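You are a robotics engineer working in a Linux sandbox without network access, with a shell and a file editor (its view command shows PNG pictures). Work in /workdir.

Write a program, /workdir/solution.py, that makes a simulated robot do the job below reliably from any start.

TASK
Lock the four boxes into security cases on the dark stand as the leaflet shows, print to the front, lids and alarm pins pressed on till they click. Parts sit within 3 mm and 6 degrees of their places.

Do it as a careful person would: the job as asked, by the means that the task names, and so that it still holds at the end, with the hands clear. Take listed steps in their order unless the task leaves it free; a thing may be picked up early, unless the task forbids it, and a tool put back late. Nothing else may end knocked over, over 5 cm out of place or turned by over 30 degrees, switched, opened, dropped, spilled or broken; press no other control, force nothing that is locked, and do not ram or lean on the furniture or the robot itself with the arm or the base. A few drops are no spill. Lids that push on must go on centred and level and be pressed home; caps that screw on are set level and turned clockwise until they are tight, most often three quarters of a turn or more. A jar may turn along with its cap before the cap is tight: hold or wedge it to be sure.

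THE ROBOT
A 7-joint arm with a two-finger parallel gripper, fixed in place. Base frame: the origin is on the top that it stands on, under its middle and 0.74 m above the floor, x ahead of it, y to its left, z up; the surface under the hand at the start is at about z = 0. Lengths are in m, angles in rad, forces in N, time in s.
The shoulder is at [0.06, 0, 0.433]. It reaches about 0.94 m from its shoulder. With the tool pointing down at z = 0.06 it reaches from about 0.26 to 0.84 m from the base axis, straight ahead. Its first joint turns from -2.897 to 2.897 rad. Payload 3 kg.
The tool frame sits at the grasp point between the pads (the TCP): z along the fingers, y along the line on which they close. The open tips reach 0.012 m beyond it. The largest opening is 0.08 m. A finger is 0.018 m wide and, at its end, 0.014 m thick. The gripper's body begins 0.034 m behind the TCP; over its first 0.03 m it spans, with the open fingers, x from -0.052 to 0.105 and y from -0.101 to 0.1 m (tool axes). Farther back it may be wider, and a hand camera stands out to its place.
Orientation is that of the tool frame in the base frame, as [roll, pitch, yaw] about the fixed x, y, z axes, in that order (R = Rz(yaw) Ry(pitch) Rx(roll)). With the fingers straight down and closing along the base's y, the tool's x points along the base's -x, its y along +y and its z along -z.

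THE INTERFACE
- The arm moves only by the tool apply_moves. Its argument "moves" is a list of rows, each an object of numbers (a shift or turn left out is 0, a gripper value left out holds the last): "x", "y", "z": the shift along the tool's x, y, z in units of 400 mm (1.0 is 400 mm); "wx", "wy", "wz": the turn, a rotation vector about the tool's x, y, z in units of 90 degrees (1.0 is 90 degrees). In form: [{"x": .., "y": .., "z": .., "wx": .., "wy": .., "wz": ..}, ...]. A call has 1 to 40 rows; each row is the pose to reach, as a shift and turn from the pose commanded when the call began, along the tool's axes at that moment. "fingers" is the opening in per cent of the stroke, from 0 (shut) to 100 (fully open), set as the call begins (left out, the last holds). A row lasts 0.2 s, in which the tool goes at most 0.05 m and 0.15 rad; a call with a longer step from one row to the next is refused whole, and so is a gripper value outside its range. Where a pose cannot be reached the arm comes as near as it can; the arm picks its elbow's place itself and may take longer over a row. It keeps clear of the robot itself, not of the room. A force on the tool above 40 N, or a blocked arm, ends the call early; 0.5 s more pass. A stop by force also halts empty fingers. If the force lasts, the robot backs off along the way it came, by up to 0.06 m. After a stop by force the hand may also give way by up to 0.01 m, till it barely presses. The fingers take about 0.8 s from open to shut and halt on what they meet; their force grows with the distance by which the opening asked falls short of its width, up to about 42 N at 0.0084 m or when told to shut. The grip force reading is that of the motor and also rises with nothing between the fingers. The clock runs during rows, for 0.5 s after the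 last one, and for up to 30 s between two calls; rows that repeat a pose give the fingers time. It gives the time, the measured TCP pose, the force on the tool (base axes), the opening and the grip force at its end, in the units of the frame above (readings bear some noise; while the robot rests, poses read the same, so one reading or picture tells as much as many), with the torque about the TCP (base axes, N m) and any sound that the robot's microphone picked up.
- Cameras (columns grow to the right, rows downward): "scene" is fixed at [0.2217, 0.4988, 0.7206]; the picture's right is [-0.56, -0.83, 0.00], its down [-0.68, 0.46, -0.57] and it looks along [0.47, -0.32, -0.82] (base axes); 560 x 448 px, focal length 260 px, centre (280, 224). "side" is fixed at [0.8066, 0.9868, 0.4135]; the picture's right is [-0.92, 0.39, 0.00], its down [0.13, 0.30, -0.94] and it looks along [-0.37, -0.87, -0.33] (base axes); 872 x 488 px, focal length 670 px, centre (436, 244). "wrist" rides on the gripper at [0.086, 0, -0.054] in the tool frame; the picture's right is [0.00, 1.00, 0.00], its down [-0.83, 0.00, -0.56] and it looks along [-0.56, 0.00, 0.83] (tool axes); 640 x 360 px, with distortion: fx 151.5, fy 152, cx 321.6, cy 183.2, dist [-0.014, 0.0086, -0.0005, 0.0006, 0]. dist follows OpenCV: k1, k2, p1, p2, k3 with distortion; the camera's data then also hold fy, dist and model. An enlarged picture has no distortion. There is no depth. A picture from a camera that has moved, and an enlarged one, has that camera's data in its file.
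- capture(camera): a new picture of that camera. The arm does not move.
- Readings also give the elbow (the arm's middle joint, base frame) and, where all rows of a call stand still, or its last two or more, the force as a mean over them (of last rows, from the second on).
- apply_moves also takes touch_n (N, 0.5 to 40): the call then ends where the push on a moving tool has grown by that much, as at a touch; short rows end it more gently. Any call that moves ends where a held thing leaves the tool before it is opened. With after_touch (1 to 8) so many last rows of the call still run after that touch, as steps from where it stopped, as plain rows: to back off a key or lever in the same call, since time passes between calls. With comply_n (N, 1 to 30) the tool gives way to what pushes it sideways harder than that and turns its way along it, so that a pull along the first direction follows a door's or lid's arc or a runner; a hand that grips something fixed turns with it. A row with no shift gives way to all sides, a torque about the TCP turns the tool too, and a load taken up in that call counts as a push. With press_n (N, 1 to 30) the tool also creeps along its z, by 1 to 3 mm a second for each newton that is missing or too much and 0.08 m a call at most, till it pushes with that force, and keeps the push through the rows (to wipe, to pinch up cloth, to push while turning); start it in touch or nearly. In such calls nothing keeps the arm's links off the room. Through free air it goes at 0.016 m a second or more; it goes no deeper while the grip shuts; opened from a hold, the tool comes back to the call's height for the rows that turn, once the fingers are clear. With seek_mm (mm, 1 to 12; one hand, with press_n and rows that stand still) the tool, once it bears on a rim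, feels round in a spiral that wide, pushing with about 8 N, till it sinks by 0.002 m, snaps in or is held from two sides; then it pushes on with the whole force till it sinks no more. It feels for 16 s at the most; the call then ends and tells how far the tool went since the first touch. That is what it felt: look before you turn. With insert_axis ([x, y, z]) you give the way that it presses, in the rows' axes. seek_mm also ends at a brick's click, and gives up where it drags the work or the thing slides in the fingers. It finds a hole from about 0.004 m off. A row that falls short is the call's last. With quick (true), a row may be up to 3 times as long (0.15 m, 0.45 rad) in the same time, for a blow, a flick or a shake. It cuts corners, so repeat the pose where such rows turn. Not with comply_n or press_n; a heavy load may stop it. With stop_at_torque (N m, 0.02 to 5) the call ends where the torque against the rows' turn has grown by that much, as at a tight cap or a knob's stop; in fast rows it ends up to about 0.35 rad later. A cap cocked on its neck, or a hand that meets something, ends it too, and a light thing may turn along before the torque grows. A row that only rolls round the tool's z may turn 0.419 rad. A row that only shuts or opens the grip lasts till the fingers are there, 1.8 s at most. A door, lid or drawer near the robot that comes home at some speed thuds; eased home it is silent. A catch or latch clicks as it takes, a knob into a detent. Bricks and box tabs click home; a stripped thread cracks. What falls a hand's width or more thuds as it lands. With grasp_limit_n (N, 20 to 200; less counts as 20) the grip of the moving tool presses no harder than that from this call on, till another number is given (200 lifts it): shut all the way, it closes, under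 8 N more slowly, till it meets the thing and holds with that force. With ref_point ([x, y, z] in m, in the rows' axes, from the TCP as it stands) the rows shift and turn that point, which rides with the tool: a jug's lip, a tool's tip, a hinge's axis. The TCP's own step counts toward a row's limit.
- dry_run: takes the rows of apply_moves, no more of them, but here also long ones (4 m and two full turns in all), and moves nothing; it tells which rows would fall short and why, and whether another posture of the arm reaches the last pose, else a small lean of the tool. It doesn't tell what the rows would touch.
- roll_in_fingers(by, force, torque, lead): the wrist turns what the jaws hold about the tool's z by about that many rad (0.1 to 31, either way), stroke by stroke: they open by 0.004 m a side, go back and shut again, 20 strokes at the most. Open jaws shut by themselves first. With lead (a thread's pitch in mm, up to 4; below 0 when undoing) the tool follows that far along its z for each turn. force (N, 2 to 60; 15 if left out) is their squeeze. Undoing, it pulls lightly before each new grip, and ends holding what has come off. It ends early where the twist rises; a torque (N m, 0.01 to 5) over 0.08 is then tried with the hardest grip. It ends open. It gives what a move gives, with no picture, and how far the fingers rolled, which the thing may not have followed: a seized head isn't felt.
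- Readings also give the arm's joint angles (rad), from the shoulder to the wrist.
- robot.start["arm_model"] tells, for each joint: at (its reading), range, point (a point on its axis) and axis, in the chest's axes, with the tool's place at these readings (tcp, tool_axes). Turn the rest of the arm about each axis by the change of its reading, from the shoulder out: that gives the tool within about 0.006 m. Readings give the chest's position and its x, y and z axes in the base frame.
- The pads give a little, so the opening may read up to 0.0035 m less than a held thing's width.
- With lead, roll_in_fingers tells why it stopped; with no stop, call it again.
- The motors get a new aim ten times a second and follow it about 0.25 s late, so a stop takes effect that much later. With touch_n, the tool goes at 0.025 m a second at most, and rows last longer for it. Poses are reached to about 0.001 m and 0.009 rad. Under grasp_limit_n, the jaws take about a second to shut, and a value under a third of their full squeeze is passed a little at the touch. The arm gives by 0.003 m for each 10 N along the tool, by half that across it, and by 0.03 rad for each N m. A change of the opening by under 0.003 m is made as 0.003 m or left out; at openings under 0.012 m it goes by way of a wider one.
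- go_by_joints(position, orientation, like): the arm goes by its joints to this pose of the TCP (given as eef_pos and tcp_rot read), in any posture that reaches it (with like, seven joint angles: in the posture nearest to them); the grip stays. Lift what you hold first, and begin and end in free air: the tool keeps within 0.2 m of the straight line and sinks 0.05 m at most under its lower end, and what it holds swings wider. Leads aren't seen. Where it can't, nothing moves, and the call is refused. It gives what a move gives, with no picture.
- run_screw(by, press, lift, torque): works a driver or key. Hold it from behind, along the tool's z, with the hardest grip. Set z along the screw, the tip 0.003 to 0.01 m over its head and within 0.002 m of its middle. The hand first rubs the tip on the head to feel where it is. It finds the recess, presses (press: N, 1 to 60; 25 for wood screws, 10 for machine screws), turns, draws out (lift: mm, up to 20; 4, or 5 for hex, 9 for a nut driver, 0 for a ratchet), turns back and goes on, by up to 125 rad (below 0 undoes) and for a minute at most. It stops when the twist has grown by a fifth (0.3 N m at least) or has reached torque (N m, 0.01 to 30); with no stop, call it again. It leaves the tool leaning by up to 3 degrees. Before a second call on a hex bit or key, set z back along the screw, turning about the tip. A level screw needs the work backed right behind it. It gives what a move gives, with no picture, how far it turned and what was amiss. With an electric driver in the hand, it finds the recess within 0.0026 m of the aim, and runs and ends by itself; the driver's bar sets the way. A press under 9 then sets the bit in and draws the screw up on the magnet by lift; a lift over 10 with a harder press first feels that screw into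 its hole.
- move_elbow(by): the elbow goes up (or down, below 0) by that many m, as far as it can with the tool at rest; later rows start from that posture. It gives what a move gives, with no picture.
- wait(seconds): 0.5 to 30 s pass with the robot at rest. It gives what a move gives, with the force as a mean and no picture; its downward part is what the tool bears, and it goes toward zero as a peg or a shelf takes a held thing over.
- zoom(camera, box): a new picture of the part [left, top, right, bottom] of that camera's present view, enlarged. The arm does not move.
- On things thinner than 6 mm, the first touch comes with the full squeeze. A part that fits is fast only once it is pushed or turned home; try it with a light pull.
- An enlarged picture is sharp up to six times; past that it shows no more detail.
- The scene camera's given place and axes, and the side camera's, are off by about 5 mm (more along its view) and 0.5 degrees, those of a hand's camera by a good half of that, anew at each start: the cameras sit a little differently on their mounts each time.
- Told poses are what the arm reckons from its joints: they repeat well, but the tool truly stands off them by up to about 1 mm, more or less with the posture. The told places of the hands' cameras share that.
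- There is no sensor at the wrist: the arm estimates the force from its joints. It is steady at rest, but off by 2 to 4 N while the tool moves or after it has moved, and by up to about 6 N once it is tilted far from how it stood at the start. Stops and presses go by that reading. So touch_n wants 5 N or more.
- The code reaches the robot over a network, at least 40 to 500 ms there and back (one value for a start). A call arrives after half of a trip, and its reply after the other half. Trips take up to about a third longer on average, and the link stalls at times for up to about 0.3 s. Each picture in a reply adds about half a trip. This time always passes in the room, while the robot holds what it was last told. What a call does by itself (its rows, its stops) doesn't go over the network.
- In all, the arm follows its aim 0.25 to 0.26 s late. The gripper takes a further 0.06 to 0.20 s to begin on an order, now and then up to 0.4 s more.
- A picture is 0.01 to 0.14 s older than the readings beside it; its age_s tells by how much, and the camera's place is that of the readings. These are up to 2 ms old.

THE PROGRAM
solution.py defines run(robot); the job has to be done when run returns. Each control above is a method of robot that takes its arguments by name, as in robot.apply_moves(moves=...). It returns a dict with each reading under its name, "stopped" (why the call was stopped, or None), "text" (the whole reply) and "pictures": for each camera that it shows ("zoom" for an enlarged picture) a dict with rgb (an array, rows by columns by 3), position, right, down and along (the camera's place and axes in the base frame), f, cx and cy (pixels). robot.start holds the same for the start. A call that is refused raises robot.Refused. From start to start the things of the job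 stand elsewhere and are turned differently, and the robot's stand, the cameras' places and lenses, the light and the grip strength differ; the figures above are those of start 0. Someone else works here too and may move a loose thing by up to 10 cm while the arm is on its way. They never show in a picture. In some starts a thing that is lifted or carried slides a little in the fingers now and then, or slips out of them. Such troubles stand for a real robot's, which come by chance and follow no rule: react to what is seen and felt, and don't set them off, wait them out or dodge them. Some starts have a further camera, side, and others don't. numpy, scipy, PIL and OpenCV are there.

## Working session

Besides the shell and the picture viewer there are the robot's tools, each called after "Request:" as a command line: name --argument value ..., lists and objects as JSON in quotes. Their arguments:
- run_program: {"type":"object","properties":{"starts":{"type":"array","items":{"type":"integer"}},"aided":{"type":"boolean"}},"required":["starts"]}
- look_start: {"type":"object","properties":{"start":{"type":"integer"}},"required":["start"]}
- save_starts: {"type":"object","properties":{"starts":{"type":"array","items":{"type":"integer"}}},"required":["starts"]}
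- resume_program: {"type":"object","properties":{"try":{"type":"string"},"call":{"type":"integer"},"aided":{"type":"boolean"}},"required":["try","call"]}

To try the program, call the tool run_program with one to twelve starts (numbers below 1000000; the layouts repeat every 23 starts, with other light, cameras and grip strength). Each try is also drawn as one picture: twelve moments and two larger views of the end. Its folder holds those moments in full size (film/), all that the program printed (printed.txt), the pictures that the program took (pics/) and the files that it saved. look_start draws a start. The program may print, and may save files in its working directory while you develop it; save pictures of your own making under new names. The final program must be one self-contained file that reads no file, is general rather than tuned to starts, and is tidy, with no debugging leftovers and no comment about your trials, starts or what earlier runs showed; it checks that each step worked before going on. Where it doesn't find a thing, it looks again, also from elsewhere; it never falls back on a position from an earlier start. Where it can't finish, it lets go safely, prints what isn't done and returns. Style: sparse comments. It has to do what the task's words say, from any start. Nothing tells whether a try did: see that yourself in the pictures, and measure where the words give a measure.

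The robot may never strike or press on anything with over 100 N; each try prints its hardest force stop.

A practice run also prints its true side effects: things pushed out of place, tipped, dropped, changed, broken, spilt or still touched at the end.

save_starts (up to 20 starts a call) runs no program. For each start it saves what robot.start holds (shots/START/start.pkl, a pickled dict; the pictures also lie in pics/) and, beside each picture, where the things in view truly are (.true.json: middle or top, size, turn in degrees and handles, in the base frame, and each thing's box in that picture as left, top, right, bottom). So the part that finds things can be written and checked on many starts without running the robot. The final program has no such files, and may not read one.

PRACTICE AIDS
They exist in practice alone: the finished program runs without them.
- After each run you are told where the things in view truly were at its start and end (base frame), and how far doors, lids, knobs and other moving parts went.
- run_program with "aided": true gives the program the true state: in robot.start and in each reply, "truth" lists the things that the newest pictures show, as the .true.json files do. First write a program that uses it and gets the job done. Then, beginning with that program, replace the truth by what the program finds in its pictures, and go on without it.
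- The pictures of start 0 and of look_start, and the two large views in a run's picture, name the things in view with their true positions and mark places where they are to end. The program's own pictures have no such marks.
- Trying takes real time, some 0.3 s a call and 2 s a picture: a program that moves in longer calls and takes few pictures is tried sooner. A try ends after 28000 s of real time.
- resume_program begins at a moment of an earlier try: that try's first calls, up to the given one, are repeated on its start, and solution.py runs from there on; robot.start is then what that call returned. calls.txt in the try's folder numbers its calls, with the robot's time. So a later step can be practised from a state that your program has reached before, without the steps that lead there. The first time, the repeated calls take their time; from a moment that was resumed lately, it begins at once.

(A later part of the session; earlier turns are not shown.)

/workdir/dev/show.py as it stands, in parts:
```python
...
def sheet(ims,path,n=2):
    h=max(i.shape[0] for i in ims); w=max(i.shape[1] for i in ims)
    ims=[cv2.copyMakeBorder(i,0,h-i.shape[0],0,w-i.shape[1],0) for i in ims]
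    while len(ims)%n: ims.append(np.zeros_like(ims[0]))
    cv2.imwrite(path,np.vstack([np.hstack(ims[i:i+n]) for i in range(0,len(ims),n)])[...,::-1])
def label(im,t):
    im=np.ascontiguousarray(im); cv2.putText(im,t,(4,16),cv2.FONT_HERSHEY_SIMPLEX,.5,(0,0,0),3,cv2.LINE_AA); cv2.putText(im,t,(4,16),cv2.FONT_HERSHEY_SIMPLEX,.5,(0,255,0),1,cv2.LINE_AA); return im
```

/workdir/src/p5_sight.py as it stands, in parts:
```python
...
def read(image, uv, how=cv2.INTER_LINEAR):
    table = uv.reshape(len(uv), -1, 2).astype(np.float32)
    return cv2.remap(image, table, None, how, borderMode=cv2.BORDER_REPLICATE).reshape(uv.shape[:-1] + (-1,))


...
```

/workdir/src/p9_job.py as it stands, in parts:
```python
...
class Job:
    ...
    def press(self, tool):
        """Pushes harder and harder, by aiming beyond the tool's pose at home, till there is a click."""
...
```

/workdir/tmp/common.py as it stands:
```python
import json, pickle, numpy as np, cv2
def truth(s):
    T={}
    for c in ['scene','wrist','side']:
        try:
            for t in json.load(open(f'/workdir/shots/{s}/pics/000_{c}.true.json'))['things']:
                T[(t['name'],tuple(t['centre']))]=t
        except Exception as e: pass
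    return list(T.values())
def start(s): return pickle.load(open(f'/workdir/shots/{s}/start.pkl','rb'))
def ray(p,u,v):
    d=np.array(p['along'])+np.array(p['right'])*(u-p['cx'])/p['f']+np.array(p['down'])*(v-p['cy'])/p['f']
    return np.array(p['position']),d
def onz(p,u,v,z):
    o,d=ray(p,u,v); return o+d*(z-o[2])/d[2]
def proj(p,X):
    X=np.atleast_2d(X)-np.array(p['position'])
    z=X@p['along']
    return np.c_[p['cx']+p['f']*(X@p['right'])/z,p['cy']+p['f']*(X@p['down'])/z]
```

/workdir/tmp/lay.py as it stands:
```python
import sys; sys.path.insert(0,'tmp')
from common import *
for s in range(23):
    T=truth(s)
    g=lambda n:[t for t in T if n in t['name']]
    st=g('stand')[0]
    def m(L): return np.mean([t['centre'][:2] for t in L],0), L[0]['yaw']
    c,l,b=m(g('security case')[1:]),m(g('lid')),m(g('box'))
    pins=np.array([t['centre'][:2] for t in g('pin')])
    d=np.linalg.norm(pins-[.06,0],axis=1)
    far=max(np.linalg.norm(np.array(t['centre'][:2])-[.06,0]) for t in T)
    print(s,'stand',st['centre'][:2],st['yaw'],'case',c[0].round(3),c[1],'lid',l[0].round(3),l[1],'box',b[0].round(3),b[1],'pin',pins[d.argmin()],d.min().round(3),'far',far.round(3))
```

```bash
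cd /workdir; cat dev/harness.py dev/main.py dev/build.sh dev/sum.sh dev/view.py dev/fake.py dev/fakes.sh dev/dd.py; ls runs
```

```text
# ======== development harness
import pickle as _pk, time as _time
_LOG = open('log.txt', 'w'); _REC = []; _Z = [0]
np.set_printoptions(suppress=True, linewidth=200)
def _log(*a):
    print(*a, file=_LOG); _LOG.flush()
def _d(A, B):
    D = inv(A) @ B
    return np.r_[D[:3, 3] * 1e3, turn_of(D) * 1e3].round(1)
def _w(A, B):
    return np.r_[(B - A)[:3, 3] * 1e3, turn_of(B @ inv(A)) * 1e3].round(1)
class _Robot:
    def __init__(s, r): s.r = r; s.start = r.start; s.Refused = r.Refused; s.n = 0; s.last = r.start; s.truth = r.start.get('truth')
    def __getattr__(s, name):
        def call(**kw):
            s.n += 1
            try: rep = getattr(s.r, name)(**kw)
            except s.r.Refused as e:
                _log(f'  #{s.n} {name} REFUSED', e); raise
            if name == 'zoom':
                _Z[0] += 1; s.truth = rep.get('truth')
                rep['pictures']['zoom']['index'] = _Z[0]
            elif 'time_s' in rep:
                s.last = rep
                extra = [l for l in rep['text'].split('\n') if l.split(':')[0] not in ('time_s', 'eef_pos', 'tcp_rot', 'wrist_force', 'ft_torque', 'grip_width', 'gripper_force', 'joint angles', 'elbow', 'chest position', 'chest axes', 'mean force', 'stopped') and not l.startswith('joints allow')]
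                if extra or rep['stopped']: _log(f'  #{s.n} EXTRA', rep['stopped'], extra)
            return rep
        return call
_follow, _swing, _locate, _vinit = Arm.follow, Arm.swing, locate, View.__init__
def _f(self, poses, opening=None, **o):
    ok = None
    try:
        ok = _follow(self, poses, opening, **o)
        return ok
    finally:
        _log(f'  #{self.robot.n} t{self.robot.last["time_s"]:.0f} n{len(poses)} z{poses[-1][2,3]*1e3:.1f}', '' if opening is None else f'o{opening*1e3:.0f}', '' if ok else 'FAIL', _w(poses[-1], self.T), 'F', self.force.round(0), f'w{self.width*1e3:.1f}', *o.values())
def _s(self, q):
    try: _swing(self, q)
    finally: _log(f'  #{self.robot.n} t{self.robot.last["time_s"]:.0f} swing', (self.T[:3,3]*1e3).round(), q.round(1), 'dq', np.abs(q - self.q).max().round(2), f'w{self.width*1e3:.1f}')
def _vi(self, picture, correction=np.eye(4), hand=Blocks.of()):
    _vinit(self, picture, correction, hand); self.index = picture.get('index'); self.correction = correction
def locate(view, kind, T, spread, hiders, pivot=None):
    R, score = _locate(view, kind, T, spread, hiders, pivot)
    P = T if pivot is None else pivot
    _log(f'  see[{view.index}] {kind.name} {score:.2f}', _d(P, R @ inv(T) @ P), f'f{view.f:.0f}', (R[:3, 3]*1e3).round(1), round(np.degrees(yaw_of(R)), 1))
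    _REC.append(dict(index=view.index, correction=view.correction, kind=kind.name, T=T, R=R, score=score, spread=spread, hiders=(hiders.T, hiders.half), pivot=pivot, edges=kind.edges, solids=(kind.solids.T, kind.solids.half), rounds=kind.rounds))
    return R, score
Arm.follow, Arm.swing, View.__init__ = _f, _s, _vi
def _wrap(cls, name, fmt):
    old = getattr(cls, name)
    def new(self, *a, **k):
        t0 = _time.process_time(); _log(f'{name}', fmt(self, *a, **k)); r = old(self, *a, **k); dt = _time.process_time() - t0
        if dt > 2: _log(f'  ({name} cpu {dt:.1f})')
        return r
    setattr(cls, name, new)
_wrap(Job, 'pick', lambda s, p: f'{p.part.kind.name} cost {p.cost:.2f} tcp {(p.grip[:3, 3] * 1e3).round()} x {p.grip[:3, 0].round(2)}' + ('' if p.step.final else f' ASIDE up {p.step.home()[2, :3].round(1)} at {(p.step.home()[:3, 3] * 1e3).round()}'))
_wrap(Job, 'put', lambda s, *a: '')
_wrap(Scene, 'review', lambda s, *a: '')
_wrap(Planner, 'regrasp', lambda s, p, *a: f'{p.kind.name} direct {a[1].cost if len(a) > 1 else None}')
_wrap(Job, 'push_home', lambda s, p, *a: p.kind.name)
_wrap(Scene, 'search_round', lambda s, p, c, *a: f'{p.kind.name} {(c * 1e3).round()}')
_hunt = hunt; _HUNTS = []
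def hunt(clues, kind, solids, centre, radius, ceiling):
    t0 = _time.process_time(); T, score = _hunt(clues, kind, solids, centre, radius, ceiling)
    _log(f'  HUNT {[c.view.index for c in clues]} {kind.name} {score:.2f} at', (place(T, kind.hull.T[0, :3, 3]) * 1e3).round(), 'up', T[2, :3].round(2), f'ceil {ceiling:.3f} cpu {_time.process_time() - t0:.0f}')
    for c in clues:
        _REC.append(dict(index=c.view.index, correction=c.view.correction, kind=kind.name, T=T, R=T, score=score, hiders=(c.hiders.T, c.hiders.half), edges=kind.edges, solids=(kind.solids.T, kind.solids.half), rounds=kind.rounds, hand=(c.view.hand.T, c.view.hand.half), hunt=(centre, radius, ceiling), state=_state(_JOB[0]), pivot=None))
    return T, score
_JOB = []; _jinit = Job.__init__
def _ji(self, robot):
    _jinit(self, robot); _JOB.append(self)
Job.__init__ = _ji
_KINDS = {k.name: k for k in [*ORDER, STAND, LEAFLET, *TRAYS]}
_STATES = {}
def _state(job):
    sc = job.scene
    return dict(things=[(t.kind.name, t.T.tolist(), sc.things.index(t.seat) if t.seat else None, {k: v for k, v in vars(t).items() if isinstance(v, (bool, int))}) for t in sc.things], correction=sc.correction.tolist(), mount=sc.mount.tolist())
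def _restore(job, st):
    sc = job.scene; sc.things = [Thing(_KINDS[n], np.array(T)) for n, T, _, _ in st['things']]
    for t, (_, _, k, flags) in zip(sc.things, st['things']):
        t.seat = None if k is None else sc.things[k]; vars(t).update(flags)
    sc.correction, sc.mount = np.array(st['correction']), np.array(st['mount'])
    sc.stand, sc.leaflet = sc.things[:2]; sc.trays = {t.kind.name: t for t in sc.things if t.kind in TRAYS}
_advance = Job.advance
def _adv(self):
    _STATES[self.arm.robot.n] = _state(self); _log(f'== advance after call {self.arm.robot.n}')
    return _advance(self)
Job.advance = _adv
_print = print
def print(*a, **k):
    _print(*a, **k)
    if 'file' not in k: _log('PRINT', *a)
_run = run
def run(robot):
    try: _run(_Robot(robot))
    finally:
        _log('correction', _d(np.eye(4), _JOB[-1].scene.correction))
        _pk.dump(_REC, open('rec.pkl', 'wb')); _pk.dump(_STATES, open('states.pkl', 'wb'))
#!/bin/bash
# build.sh final | dev [extra files]
cd /workdir
if [ "$1" = final ]; then cat src/p*.py > solution.py; else shift; cat src/p*.py dev/harness.py "$@" > solution.py; fi
python3 -c "import ast;ast.parse(open('solution.py').read())" && wc -l solution.py
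#!/bin/bash
# sum.sh RUN : events only
for r in "$@"; do echo "=== $r"; grep -n 'PRINT\|HUNT\|EXTRA\|REFUSED\|^pick\|^regrasp\|^push_home\|^search_round\|^review\|^correction' /workdir/runs/$r/log.txt | grep -v "EXTRA None \['heard: snap'\]" | sed 's/; commanded pose is now the measured one//; s/ tcp \[.*\] x \[[^]]*\]//' | cut -c1-${W:-150}; done
"""view.py RUN index...  : the program's zooms with its fits"""
from lay import *; from pics import *; from show import *
m=load(); KINDS={k.name:k for k in [*m.CASES.values(),*m.BOXES.values(),*m.LIDS.values(),m.PIN,m.STAND,m.LEAFLET,*m.TRAYS]}
Zs=zooms(sys.argv[1]); R=recs(sys.argv[1]); ims=[]
for a in sys.argv[2:]:
    i=int(a.rstrip('r')); rs=[r for r in R if r['index']==i]
    v=m.View(Zs[i],rs[0]['correction'] if rs else np.eye(4))
    ims.append(label(overlay(m,v,[] if a[-1]=='r' else [(m.Kind('',r['edges'],m.Blocks(*r['solids']),rounds=r['rounds']),r['R'],m.Blocks(*r['hiders'])) for r in rs if r['score']>float(__import__('os').environ.get('TH',0))][-12:],S=1),f'{i} '+' '.join(f"{r['kind']} {r['score']:.2f}" for r in rs[-3:])))
sheet(ims,'/workdir/tmp/a.png',2)
"""kinematic stand-in for the robot, to catch exceptions and try the planner: no vision"""
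import sys,time; sys.path.insert(0,'/workdir/dev')
from lay import *
import os
D=f'/tmp/fk{os.getpid()}'; os.makedirs(D,exist_ok=True); os.chdir(D)
import types
def go(s):
    m=types.ModuleType('sol'); exec(compile(open('/workdir/solution.py').read(),'/workdir/solution.py','exec'),m.__dict__)
    Rot=m.Rotation
    class R:
        class Refused(Exception): pass
        def __init__(r):
            r.start=dict(start(s)); r.start['truth']=truth(s); r.q=np.array(r.start['joint angles']); r.T=m.forward(r.q)[0]; r.w=.08; r.t=0; r.last_open=.08
        def rep(r,text=''): return dict(eef_pos=r.T[:3,3],tcp_rot=Rot.from_matrix(r.T[:3,:3]).as_euler('xyz'),wrist_force=np.zeros(3),grip_width=r.w,stopped=None,text=text or 'time_s: 0',time_s=r.t,**{'joint angles':r.q})
        def apply_moves(r,moves,fingers=None,**k):
            assert 1<=len(moves)<=40
            T0=r.T; P=T0
            for mv in moves:
                T=T0@m.frame([mv[a]*.4 for a in 'xyz'],[mv['w'+a]*np.pi/2 for a in 'xyz']); d,a=m.apart(P,T); assert d<.05 and a<.15,(d,a); P=T
                q=m.track(T,r.q)
                if q is None or np.abs(q-r.q).max()>.6: print('   unreachable row',T[:3,3].round(3)); break
                r.q,r.T=q,T; r.t+=.2
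            r.t+=.8
            if fingers is None and 'touch_n' not in k and len(moves)<=3 and moves[-1]['z']>.005: return r.rep('heard: snap')
            if fingers is not None:
                r.w=fingers*.0008 if fingers else r.hold(); r.last_open=r.w
            return r.rep()
        def hold(r): return r.last_open-.012 if r.last_open<.0799 else .072
        def go_by_joints(r,position,orientation,like):
            r.t+=1.2+np.abs(r.q-like).max()*1.3; r.q=np.array(like); r.T=m.forward(r.q)[0]; return r.rep()
        def zoom(r,camera,box):
            r.t+=.6; p=dict(r.start['pictures']['wrist']); p['rgb']=p['rgb'][:20,:20]; return dict(pictures=dict(zoom=p),text='')
    m._locate=lambda view,kind,T,*a:(T,1); m.Scene.calibrate=lambda *a:True
    LL=layout(m,s); LL['leaflet']=LL['lid tray']@m.frame((.1,.075,0))
    def seek(self,root,*a): self.shift(root,LL[root.kind.name]); return 1
    m.Scene.seek=seek
    m.View.__init__.__globals__['edge_field']=lambda im:(im[...,:2],1)
    r=R(); t0=time.time()
    m._print=lambda *a,**k: print(*a,**k) if 'file' in k or not str(a[0]).startswith('All') else None
    m.run(r); out=''
    L=open('log.txt').read().split('\n'); open(f'/tmp/fk/log{s}.txt','w').write('\n'.join(L))
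    print(s,out,'robot s',round(r.t),'cpu',round(time.time()-t0),'swings',sum('swing' in l for l in L),' '.join(l.split('cost ')[1].split()[0]+'A'*('ASIDE' in l) for l in L if 'cost ' in l),flush=True)
for s in map(int,sys.argv[1:]): go(s)
#!/bin/bash
export OMP_NUM_THREADS=1 OPENBLAS_NUM_THREADS=1
cd /workdir; echo "$@" | tr ' ' '\n' | xargs -P2 -n1 timeout 280 python3 dev/fake.py 2>&1 | grep -v '^done\|^TROUBLE'
from lay import *; from pics import *; from show import *
import pickle,types
RUNS=['009_start5','009_start6','009_start8','009_start10']
def scene_from(m,st):
    sc=object.__new__(m.Scene)
    K={k.name:k for k in [*m.ORDER,m.STAND,m.LEAFLET,*m.TRAYS]}
    K['junk']=m.Kind('junk',[],[(0,0,0,0,0,0)])
    sc.things=[m.Thing(K[n],np.array(T)) for n,T,_,_ in st['things']]
    for t,(_,_,k,f) in zip(sc.things,st['things']): t.seat=None if k is None else sc.things[k]; vars(t).update(f)
    sc.things=[t for t in sc.things if t.kind.name!='junk']
    sc.correction,sc.mount=np.array(st['correction']),np.array(st['mount']); sc.stand,sc.leaflet=sc.things[:2]; sc.trays={t.kind.name:t for t in sc.things if t.kind in m.TRAYS}
    sc.K=K
    return sc
def drops(m,runs=RUNS):
    for run in runs:
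        D=pickle.load(open(f'/workdir/runs/{run}/drops.pkl','rb')); Zs=zooms(run)
        for k,d in enumerate(D):
            yield run,k,d,Zs
def views_of(m,d,Zs,sc):
    out=[]
    for i,(T,w) in zip(d['idx'],d['hands']):
        v=m.View(Zs[i],sc.correction); v.hand=m.Blocks.join([m.fingers(w).at(T),m.HAND_FRONT.at(T)]); out.append(v)
    sc.arm=types.SimpleNamespace(T=T,width=w)
    return out
003_start0
004_start22
005_start3
006_start0
007_start0
007_start1
007_start7
008_start1
008_start13
008_start2
008_start3
008_start7
008_start9
009_start10
009_start5
009_start6
009_start8
010_start0
010_start2
010_start3
010_start7
```

```bash
cd /workdir; python3 - <<'E'
import re
p='dev/harness.py'; s=open(p).read()
s=s.replace("and not l.startswith('joints allow')]","and not l.startswith(('joints allow', 'stops so far', 'hardest press'))]")
open(p,'w').write(s)
E
cat > dev/sum.sh <<'E'
#!/bin/bash
# sum.sh RUN : events only
for r in "$@"; do echo "=== $r"; grep -n 'PRINT\|HUNT\|EXTRA\|REFUSED\|^pick\|^regrasp\|^push_home\|^search_round\|^review\|^correction' /workdir/runs/$r/log.txt | sed "s/'stops so far[^']*',\? \?//; s/'hardest press[^']*',\? \?//" | grep -v "EXTRA None \['heard: snap',\? \?\]\|EXTRA None \[\]" | sed 's/; commanded pose is now the measured one//; s/ tcp \[.*\] x \[[^]]*\]//' | cut -c1-${W:-150} | head -${N:-70}; done
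E
grep -m3 'EXTRA' runs/010_start0/log.txt | cut -c1-300; bash dev/sum.sh 010_start0
```

```text
  #91 EXTRA stopped in row 5: the held thing left the tool; the commanded pose is now the measured one ['stopped in row 5: the held thing left the tool; the commanded pose is now the measured one']
  #117 EXTRA stopped in row 5: the held thing left the tool; the commanded pose is now the measured one ['stopped in row 5: the held thing left the tool; the commanded pose is now the measured one']
  #127 EXTRA the force on the tool passed its limit at 40 N (the readings are from after the stop); the commanded pose is now the measured one ['the forearm leant on something, up to 26 N', 'stops so far: 1, the hardest at 40 N']
=== 010_start0
50:review 
79:pick wide case cost 0.93
97:pick wide case cost 1.32
115:pick wide lid cost 0.09 ASIDE up [0. 0. 1.] at [701. 398.  23.]
133:pick tall case cost 0.08
153:pick tall case cost 0.01
172:pick tall box cost 0.29
179:  #91 EXTRA stopped in row 5: the held thing left the tool; the commanded pose is now the measured one ['stopped in row 5: the held thing left the
181:PRINT the part slipped out of the fingers
185:search_round tall box [ 332. -126.    0.]
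192:  HUNT [26, 27, 28] tall box 0.88 at [ 315. -107.   43.] up [-0.01  0.75 -0.66] ceil 0.045 cpu 14
195:  HUNT [29, 30] tall box 0.85 at [ 314. -108.   43.] up [-0.03 -0.76  0.65] ceil 0.017 cpu 5
199:review 
225:pick tall box cost 1.32
232:  #117 EXTRA stopped in row 5: the held thing left the tool; the commanded pose is now the measured one ['stopped in row 5: the held thing left th
234:PRINT the part slipped out of the fingers
238:search_round tall box [ 314. -107.    0.]
244:  #127 EXTRA the force on the tool passed its limit at 40 N (the readings are from after the stop); the commanded pose is now the measured one ['t
246:  #128 EXTRA stopped in row 2: the arm was blocked (forearm on something outside); the commanded pose is now the measured one ['the forearm leant 
248:  #129 EXTRA stopped in row 2: the arm was blocked (forearm on something outside); the commanded pose is now the measured one ['the forearm leant 
250:  #130 EXTRA None ['the forearm leant on something, up to 27 N', ]
252:search_round tall box [454. 135.   0.]
253:  #131 EXTRA the arm was blocked; the commanded pose is now the measured one ['the forearm leant on something, up to 30 N', ]
270:  HUNT [40, 41, 42] tall box 0.62 at [303. -54.  83.] up [ 0.07  0.73 -0.68] ceil 0.045 cpu 16
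275:  HUNT [43, 44] tall box 0.27 at [284. -80.  52.] up [0.92 0.07 0.39] ceil 0.055 cpu 6
276:  HUNT [40, 41, 42] tall box 0.58 at [299. -45.  91.] up [0.   0.73 0.68] ceil 0.117 cpu 22
281:  HUNT [45, 46] tall box -0.15 at [275. -45.  60.] up [0.97 0.23 0.01] ceil 0.064 cpu 7
285:search_round tall box [174. 135.   0.]
298:  HUNT [47, 48, 49] tall box 0.61 at [312. -49.  81.] up [ 0.57 -0.8   0.2 ] ceil 0.045 cpu 13
303:  HUNT [50, 51] tall box -0.11 at [308. -25.  47.] up [ 0.91  0.41 -0.05] ceil 0.063 cpu 6
304:  HUNT [47, 48, 49] tall box 0.61 at [310. -57.  78.] up [ 0.58  0.8  -0.16] ceil 0.085 cpu 18
309:  HUNT [52, 53] tall box 0.04 at [287. -82.  70.] up [0.01 0.38 0.92] ceil 0.062 cpu 7
313:search_round tall box [ 594. -107.    0.]
316:  #164 EXTRA the force on the tool passed its limit at 55 N (the readings are from after the stop); the commanded pose is now the measured one []
318:  #165 EXTRA the force on the tool passed its limit at 45 N (the readings are from after the stop); the commanded pose is now the measured one []
320:  #166 EXTRA the force on the tool passed its limit at 42 N (the readings are from after the stop); the commanded pose is now the measured one []
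324:search_round tall box [  34. -107.    0.]
334:  HUNT [55, 56, 57] tall box 0.13 at [127.  12.  76.] up [ 0.07  0.97 -0.22] ceil 0.045 cpu 12
335:  HUNT [55, 56, 57] tall box 0.10 at [127.  23.  77.] up [0.23 0.97 0.01] ceil 0.061 cpu 14
339:search_round tall box [ 454. -350.    0.]
344:  #179 EXTRA the force on the tool passed its limit at 59 N (the readings are from after the stop); the commanded pose is now the measured one []
346:  #180 EXTRA the force on the tool passed its limit at 40 N (the readings are from after the stop); the commanded pose is now the measured one []
348:  #181 EXTRA the force on the tool passed its limit at 40 N (the readings are from after the stop); the commanded pose is now the measured one []
352:search_round tall box [ 174. -350.    0.]
359:  HUNT [60, 61, 62] tall box -0.11 at [ 302. -174.   77.] up [ 0.17 -0.   -0.99] ceil 0.045 cpu 10
361:PRINT the tall box is not found
365:search_round tall box [ 314. -107.    0.]
375:  HUNT [63, 64, 65] tall box 0.81 at [ 295. -104.   57.] up [-0.    0.73  0.69] ceil 0.045 cpu 14
380:  HUNT [66, 67] tall box 0.59 at [ 295. -100.   64.] up [ 0.21  0.7  -0.69] ceil 0.030 cpu 6
385:review 
416:pick tall box cost 1.52
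423:PRINT the tall box is not where it was
429:review 
430:  #216 EXTRA None ["out of reach, approached as far as the arm can: row 3 (row 3: the arm would meet the robot's body; short by 0.007 m and 0.0 ra
467:pick tall box cost 0.05
497:pick wide box cost 1.80
512:  #252 go_by_joints REFUSED it found no way there; nothing moved
517:  #256 go_by_joints REFUSED it found no way there; nothing moved
520:  #259 EXTRA None ['out of reach, approached as far as the arm can: row 4 (row 4: joint 5, 6 at its end (1 is at the shoulder); short by 0.004 m a
521:  #260 EXTRA None ['out of reach, approached as far as the arm can: row 3 (row 3: joint 5, 6 at its end (1 is at the shoulder); short by 0.003 m a
524:  #261 EXTRA None ['out of reach, approached as far as the arm can: row 2 (row 2: joint 5, 6 at its end (1 is at the shoulder); short by 0.01 m an
526:PRINT the arm fell short of its aim
531:  #263 go_by_joints REFUSED it found no way there; nothing moved
536:  #266 go_by_joints REFUSED it found no way there; nothing moved
544:  #271 EXTRA stopped in row 4: the force on the tool changed by as much as was asked; the commanded pose now lies on the row's line, as far along 
554:review 
589:pick wide box cost 0.20
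621:pick wide box cost 0.11
655:pick wide lid cost 0.18
692:pick wide lid cost 0.02
```

```bash
cd /workdir; sed -n '172,184p;225,262p;313,322p;339,349p' runs/010_start0/log.txt | sed "s/'stops so far[^']*',\? \?//; s/'hardest press[^']*',\? \?//; s/; the commanded pose is now the measured one//" | cut -c1-210; ls runs/010_start0 runs/010_start0/film; cat runs/010_start0/printed.txt | head -20
```

```text
pick tall box cost 0.29 tcp [ 0.  7. 91.] x [-0.   -0.97  0.24]
  #86 t158 swing [ 338. -131.  135.] [-0.5  0.2  0.1  2.8  0.2  0.4  0.2] dq 0.02 w52.4
  see[25] tall box 0.83 [ 1.7 -0.7 -0.5  0.3 -0.2  7.4] f602 [ 331.7 -126.5    3.5] -134.9
  #88 t160 n2 z114.3 o53  [-0.1  0.4 -0.2  6.5  1.2  1. ] F [-0. -2.  2.] w52.4
  #89 t161 n5 z94.3   [ 0.7 -0.3  0.3  4.4  0.5  1.2] F [-0. -1.  1.] w52.4 9
  #90 t163 n1 z94.3 o0  [-0.2 -0.   0.2  6.5  1.2  1. ] F [ 0. -1.  1.] w40.6
put 
  #91 EXTRA stopped in row 5: the held thing left the tool ['stopped in row 5: the held thing left the tool; the commanded pose is now the measured one']
  #91 t164 n7 z217.3  FAIL [ -0.4   0.5 -38.9   0.1  -5.2   1. ] F [-1. -0.  1.] w0.0
PRINT the part slipped out of the fingers
  #92 t165 n1 z178.4   [ 0.2 -0.2 -0.3  1.4  1.4  0. ] F [-1. -0.  1.] w0.0
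== advance after call 92
  #93 t166 n2 z180.4   [-0.4  0.  -0.1  1.4  1.4  0. ] F [-1. -1.  1.] w0.0
pick tall box cost 1.32 tcp [ 0.  6. 92.] x [-0.   -0.74  0.67]
  #112 t232 swing [293. -85. 134.] [ 0.9  0.4 -0.7  2.9  2.   0.2 -1. ] dq 0.01 w0.0
  see[37] tall box 0.92 [ -1.    0.4  -0.   12.6   7.3 -10.1] f603 [ 335.8 -130.9   13.6] -135.6
  #114 t233 n3 z110.2 o53  [ 0.2 -0.  -0.3 -0.9  3.5 -2.1] F [-1. -0.  2.] w52.6
  #115 t235 n7 z80.2   [ 0.5  0.1 -0.3  0.5  4.9 -0.1] F [-0. -1.  2.] w52.6 9
  #116 t237 n1 z80.2 o0  [ 0.5  0.1 -0.3 -0.2  4.2 -0.1] F [-0. -1.  2.] w40.6
put 
  #117 EXTRA stopped in row 5: the held thing left the tool ['stopped in row 5: the held thing left the tool; the commanded pose is now the measured one']
  #117 t242 n5 z158.2  FAIL [ 0.7 -0.2 -0.1 -3.8 -0.7 -2.1] F [ 0. -1.  0.] w0.0
PRINT the part slipped out of the fingers
  #118 t243 n1 z158.1   [ 0.  0.  0.  0.  0. -0.] F [ 0. -1.  0.] w0.0
== advance after call 118
  #119 t244 n2 z166.1   [-0.4 -0.3 -0.1  0.   0.  -0. ] F [ 1. -1.  1.] w0.0
search_round tall box [ 314. -107.    0.]
  #120 t248 swing [ 345. -126.  257.] [-0.1 -0.2 -0.4  2.8 -0.1  0.9  0.1] dq 0.0 w0.0
  #122 t254 swing [349. -47. 234.] [-1.2 -1.1  1.5  2.9  1.2  1.   1.3] dq 0.06 w0.0
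  #124 t260 n5 z326.6   [-0.3  0.   0.2  3.2 -2.5 -1.1] F [-0. -0.  1.] w0.0
  #125 t263 swing [ 298. -116.  348.] [-0.9 -0.6  0.3  2.8  0.4  1.3 -0.2] dq 0.03 w0.0
  #126 t265 swing [ 444. -138.  606.] [-0.5 -0.6 -0.1  2.3  0.7  1.3 -0.2] dq 0.02 w0.0
  #127 EXTRA the force on the tool passed its limit at 40 N (the readings are from after the stop) ['the forearm leant on something, up to 26 N', ]
  #127 t266 swing [ 435. -121.  646.] [ 0.1 -0.9 -0.4  2.3  0.3  1.1  0.3] dq 0.3 w0.0
  #128 EXTRA stopped in row 2: the arm was blocked (forearm on something outside) ['the forearm leant on something, up to 41 N', 'stopped in row 2: the arm was blocked (forearm on something outside); the comman
  #128 t269 n7 z783.6  FAIL [  -0.5    0.1 -138.4    1.     3.     1.8] F [-1.  0.  0.] w0.0
  #129 EXTRA stopped in row 2: the arm was blocked (forearm on something outside) ['the forearm leant on something, up to 37 N', 'stopped in row 2: the arm was blocked (forearm on something outside); the comman
  #129 t271 n8 z798.2  FAIL [  -0.8    0.  -153.6   -1.4    4.8   -0.7] F [-1.  0.  1.] w0.0
  #130 EXTRA None ['the forearm leant on something, up to 27 N', ]
  #130 t272 n2 z646.6   [-0.4 -0.1 -2.6  0.8  4.4 -0.4] F [-1.  1.  0.] w0.0
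search_round tall box [454. 135.   0.]
  #131 EXTRA the arm was blocked ['the forearm leant on something, up to 30 N', ]
  #131 t275 swing [ 435. -120.  644.] [-0.2  0.2  0.5  2.4 -0.   0.9  0.3] dq 0.9 w0.0
  #132 EXTRA None []
  #132 t277 swing [485. 153. 242.] [ 0.7  0.2 -0.4  2.3  0.   0.9 -0.2] dq 0.04 w0.0
  #134 EXTRA None []
  #134 t284 swing [514. 170. 233.] [ 0.2  0.2  0.2  2.3 -0.1  0.8 -3.2] dq 0.02 w0.0
  #136 EXTRA None []
  #136 t293 swing [393. 170. 234.] [ 0.4 -0.1  0.   2.8 -0.5  0.3  1.4] dq 0.05 w0.0
  see[40] stand 0.70 [-0.3  0.2  0.1  0.1 -0.  -2.3] f218 [472.7 194.7   0.1] -148.0
  see[41] stand 0.67 [-0.1 -0.  -0.9 -0.4 -1.1 -1. ] f242 [472.4 194.8  -0.9] -147.9
search_round tall box [ 594. -107.    0.]
  #162 EXTRA None []
  #162 t464 swing [ 594. -232.  317.] [-0.6  0.3  0.2  2.   0.1  0.9 -2.1] dq 0.01 w0.0
  #164 EXTRA the force on the tool passed its limit at 55 N (the readings are from after the stop) []
  #164 t467 swing [ 623. -206.  317.] [-0.3  0.6  0.2  1.5 -0.1  1.2 -3.2] dq 0.88 w0.0
  #165 EXTRA the force on the tool passed its limit at 45 N (the readings are from after the stop) []
  #165 t468 swing [ 626. -204.  318.] [-0.3  0.8  0.2  1.  -0.2  1.6 -3.2] dq 0.94 w0.0
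  #166 EXTRA the force on the tool passed its limit at 42 N (the readings are from after the stop) []
  #166 t469 swing [ 627. -204.  318.] [-0.3  0.7  0.   1.   0.   1.6 -2.9] dq 0.88 w0.0
  #167 EXTRA None []
search_round tall box [ 454. -350.    0.]
  #175 EXTRA None []
  #175 t519 swing [ 436. -318.  242.] [-0.5  0.1 -0.2  2.6 -0.4  0.2 -2.4] dq 0.0 w0.0
  #177 EXTRA None []
  #177 t523 swing [ 384. -350.  234.] [-0.9  0.1  0.1  2.5  0.4  0.4 -1.1] dq 0.03 w0.0
  #179 EXTRA the force on the tool passed its limit at 59 N (the readings are from after the stop) []
  #179 t527 swing [ 435. -408.  222.] [-1.1  0.7  0.2  1.7  0.2  1.2 -2.6] dq 0.73 w0.0
  #180 EXTRA the force on the tool passed its limit at 40 N (the readings are from after the stop) []
  #180 t528 swing [ 431. -411.  221.] [-0.9  0.5 -0.1  2.   0.5  0.9 -2.4] dq 0.51 w0.0
  #181 EXTRA the force on the tool passed its limit at 40 N (the readings are from after the stop) []
  #181 t529 swing [ 429. -413.  219.] [-0.9  0.8  0.1  1.4  0.   1.3 -2.9] dq 0.93 w0.0
runs/010_start0:
calls.txt
film
film.png
log.txt
pics
printed.txt
rec.pkl
solution.py
states.pkl

runs/010_start0/film:
00_0s.png
01_49s.png
02_88s.png
03_113s.png
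04_145s.png
05_201s.png
06_277s.png
07_376s.png
08_514s.png
09_645s.png
10_846s.png
11_1017s.png
the part slipped out of the fingers
the part slipped out of the fingers
solution.py:728: RuntimeWarning: Mean of empty slice.
  merit += weight.sum() * min(self.tint[silhouette(self.view, Blocks(kind.hull.T[:1], kind.hull.half[:1] * .7).at(T)) > 0].mean() - .45, 0)
numpy/_core/_methods.py:144: RuntimeWarning: invalid value encountered in scalar divide
  ret = ret.dtype.type(ret / rcount)
the tall box is not found
the tall box is not where it was
the arm fell short of its aim
Not in place: 1 x tall box, 1 x tall lid, 1 x pin.
```

View /workdir/start0/pics/000_side.png

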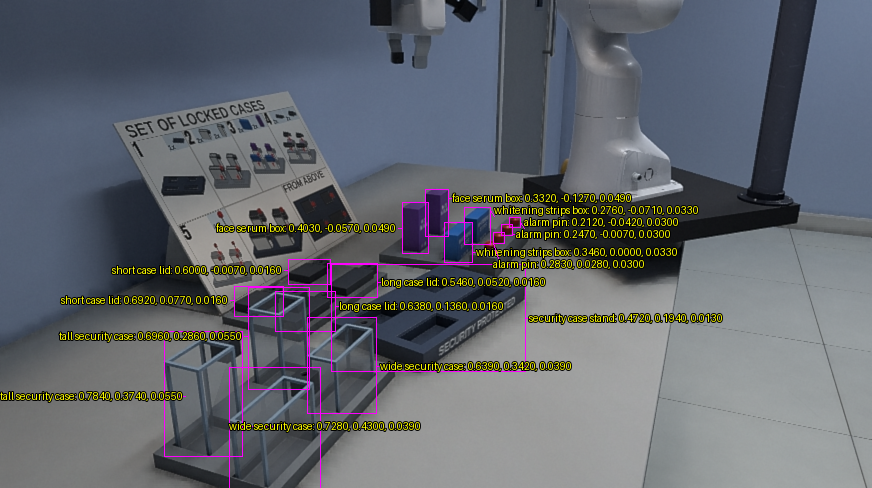

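View /workdir/runs/010_start0/film.png

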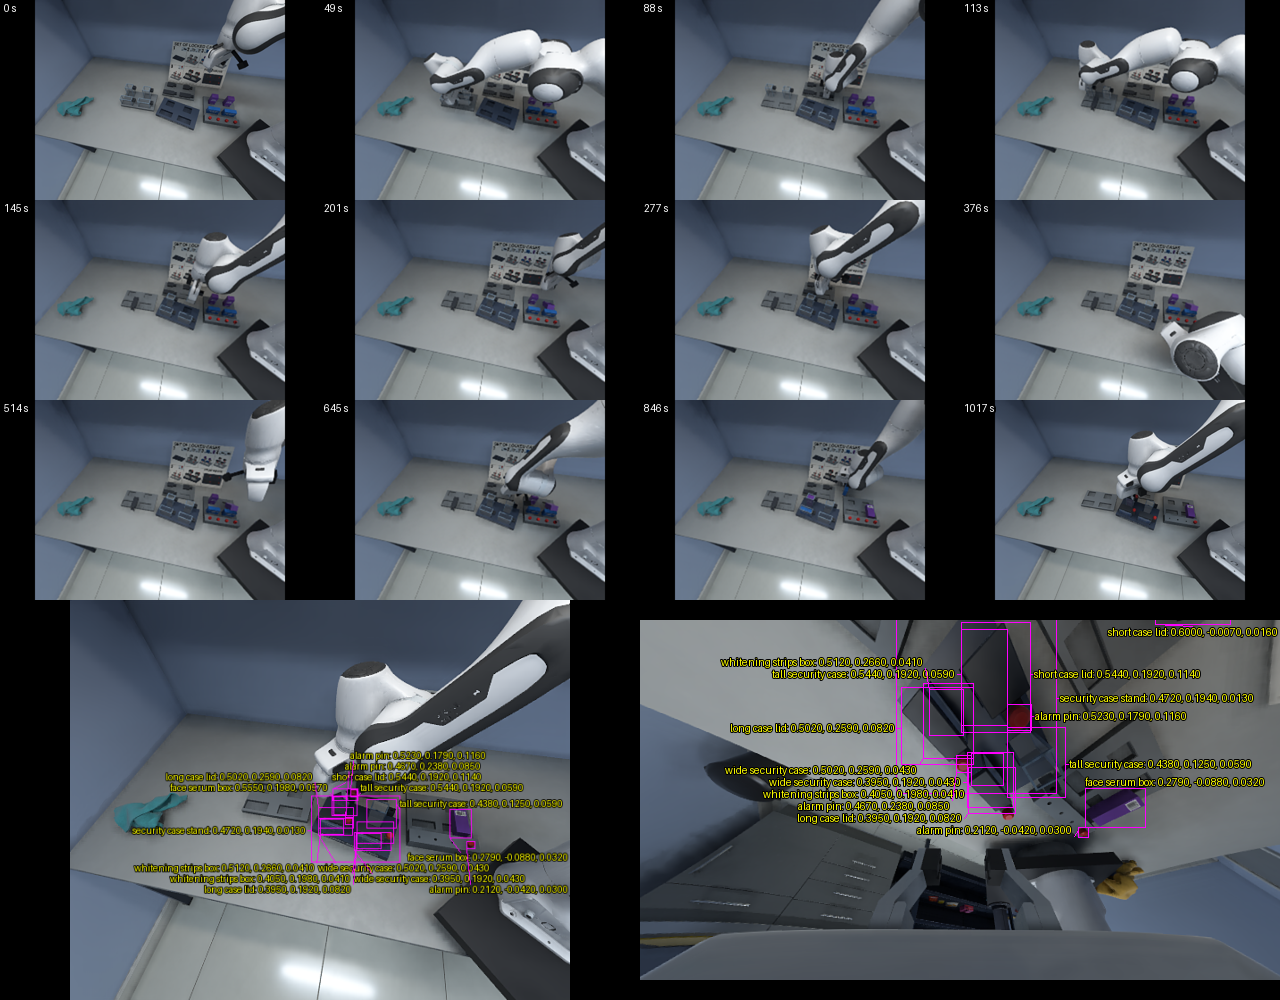

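```bash
cd /workdir; cat dev/lay.py dev/pics.py dev/show.py; sed -n '120,135p' runs/010_start0/calls.txt | cut -c1-250
```

```text
import sys,glob; sys.path.insert(0,'/workdir/tmp')
from common import truth,start
import numpy as np
def load(pattern='/workdir/src/p*.py'):
    import types
    m=types.ModuleType('sol'); exec(compile(''.join(open(f).read() for f in sorted(glob.glob(pattern))),'sol','exec'),m.__dict__); return m
def layout(m,s):
    T=truth(s); g=lambda n:[t for t in T if n in t['name']]
    def F(L):
        c=np.mean([t['centre'] for t in L],0); c[2]=0
        return m.frame(c,np.radians(L[0]['yaw'])*m.Z)
    out={'stand':F(g('stand')),'case tray':F([t for t in g('security case') if 'stand' not in t['name']]),'lid tray':F(g('lid')),'box tray':F(g('box'))}
    return out
import json,glob,pickle,os,numpy as np,cv2
def rundir(run): return f'/workdir/runs/{run}' if os.path.isdir(f'/workdir/runs/{run}') else sorted(glob.glob(f'/workdir/runs/{run}*'))[0]
def zooms(run):
    out=[None]
    for f in sorted(glob.glob(f'{rundir(run)}/pics/*_zoom.json'),key=lambda f:int(f.split('/')[-1].split('_')[0])):
        p=json.load(open(f)); p={k:(np.array(v) if isinstance(v,list) else v) for k,v in p.items()}; p['rgb']=cv2.imread(f[:-4]+'png')[...,::-1].copy(); p['file']=f; p['index']=len(out); out.append(p)
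    return out
def recs(run): return pickle.load(open(f'{rundir(run)}/rec.pkl','rb'))
import numpy as np, cv2
def overlay(m,view,items,hiders=None,S=2,crop=None,gam=.6):
    im=cv2.resize((255*(view.rgb/255.)**gam).astype(np.uint8),None,fx=S,fy=S,interpolation=cv2.INTER_CUBIC)
    for it in items:
        kind,T=it[:2]; h=it[2] if len(it)>2 else (hiders or m.Blocks.of())
        s=m.Sighting(view,kind,T,h)
        for u in (view.project(T,s.points)+.5)*S-.5:
            cv2.circle(im,tuple(int(a*16) for a in u),14,(255,255,0),-1,cv2.LINE_AA,4)
    return im
def sheet(ims,path,n=2):
    h=max(i.shape[0] for i in ims); w=max(i.shape[1] for i in ims)
    ims=[cv2.copyMakeBorder(i,0,h-i.shape[0],0,w-i.shape[1],0) for i in ims]
    while len(ims)%n: ims.append(np.zeros_like(ims[0]))
    cv2.imwrite(path,np.vstack([np.hstack(ims[i:i+n]) for i in range(0,len(ims),n)])[...,::-1])
def label(im,t):
    im=np.ascontiguousarray(im); cv2.putText(im,t,(4,16),cv2.FONT_HERSHEY_SIMPLEX,.5,(0,0,0),3,cv2.LINE_AA); cv2.putText(im,t,(4,16),cv2.FONT_HERSHEY_SIMPLEX,.5,(0,255,0),1,cv2.LINE_AA); return im
120 248.3 s go_by_joints
121 248.4 s zoom
122 253.6 s go_by_joints
123 253.6 s zoom
124 260.5 s apply_moves
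125 263.3 s go_by_joints
126 264.8 s go_by_joints
127 266.1 s go_by_joints
128 268.6 s apply_moves
129 271.4 s apply_moves
130 272.4 s apply_moves
131 274.9 s go_by_joints
132 277.3 s go_by_joints
133 277.4 s zoom
134 284.0 s go_by_joints
135 284.0 s zoom
```

```bash
cd /workdir; cat > dev/rooms.py <<'E'
from lay import *; from show import *
cam=sys.argv[1]; ims=[]
for s in map(int,sys.argv[2:]):
    P=start(s)['pictures']
    if cam not in P: continue
    im=(255*(P[cam]['rgb']/255.)**.6).astype(np.uint8)
    im=cv2.resize(im,(480,int(480*im.shape[0]/im.shape[1])),interpolation=cv2.INTER_AREA)
    ims.append(label(im,str(s)))
sheet(ims,'/workdir/tmp/a.png',4)
E
cd dev; python3 rooms.py scene 0 1 2 3 4 5 6 7 8 9 10 11; cp ../tmp/a.png ../tmp/b.png;  python3 rooms.py side $(seq 0 22)
```

```text
(no output)
```

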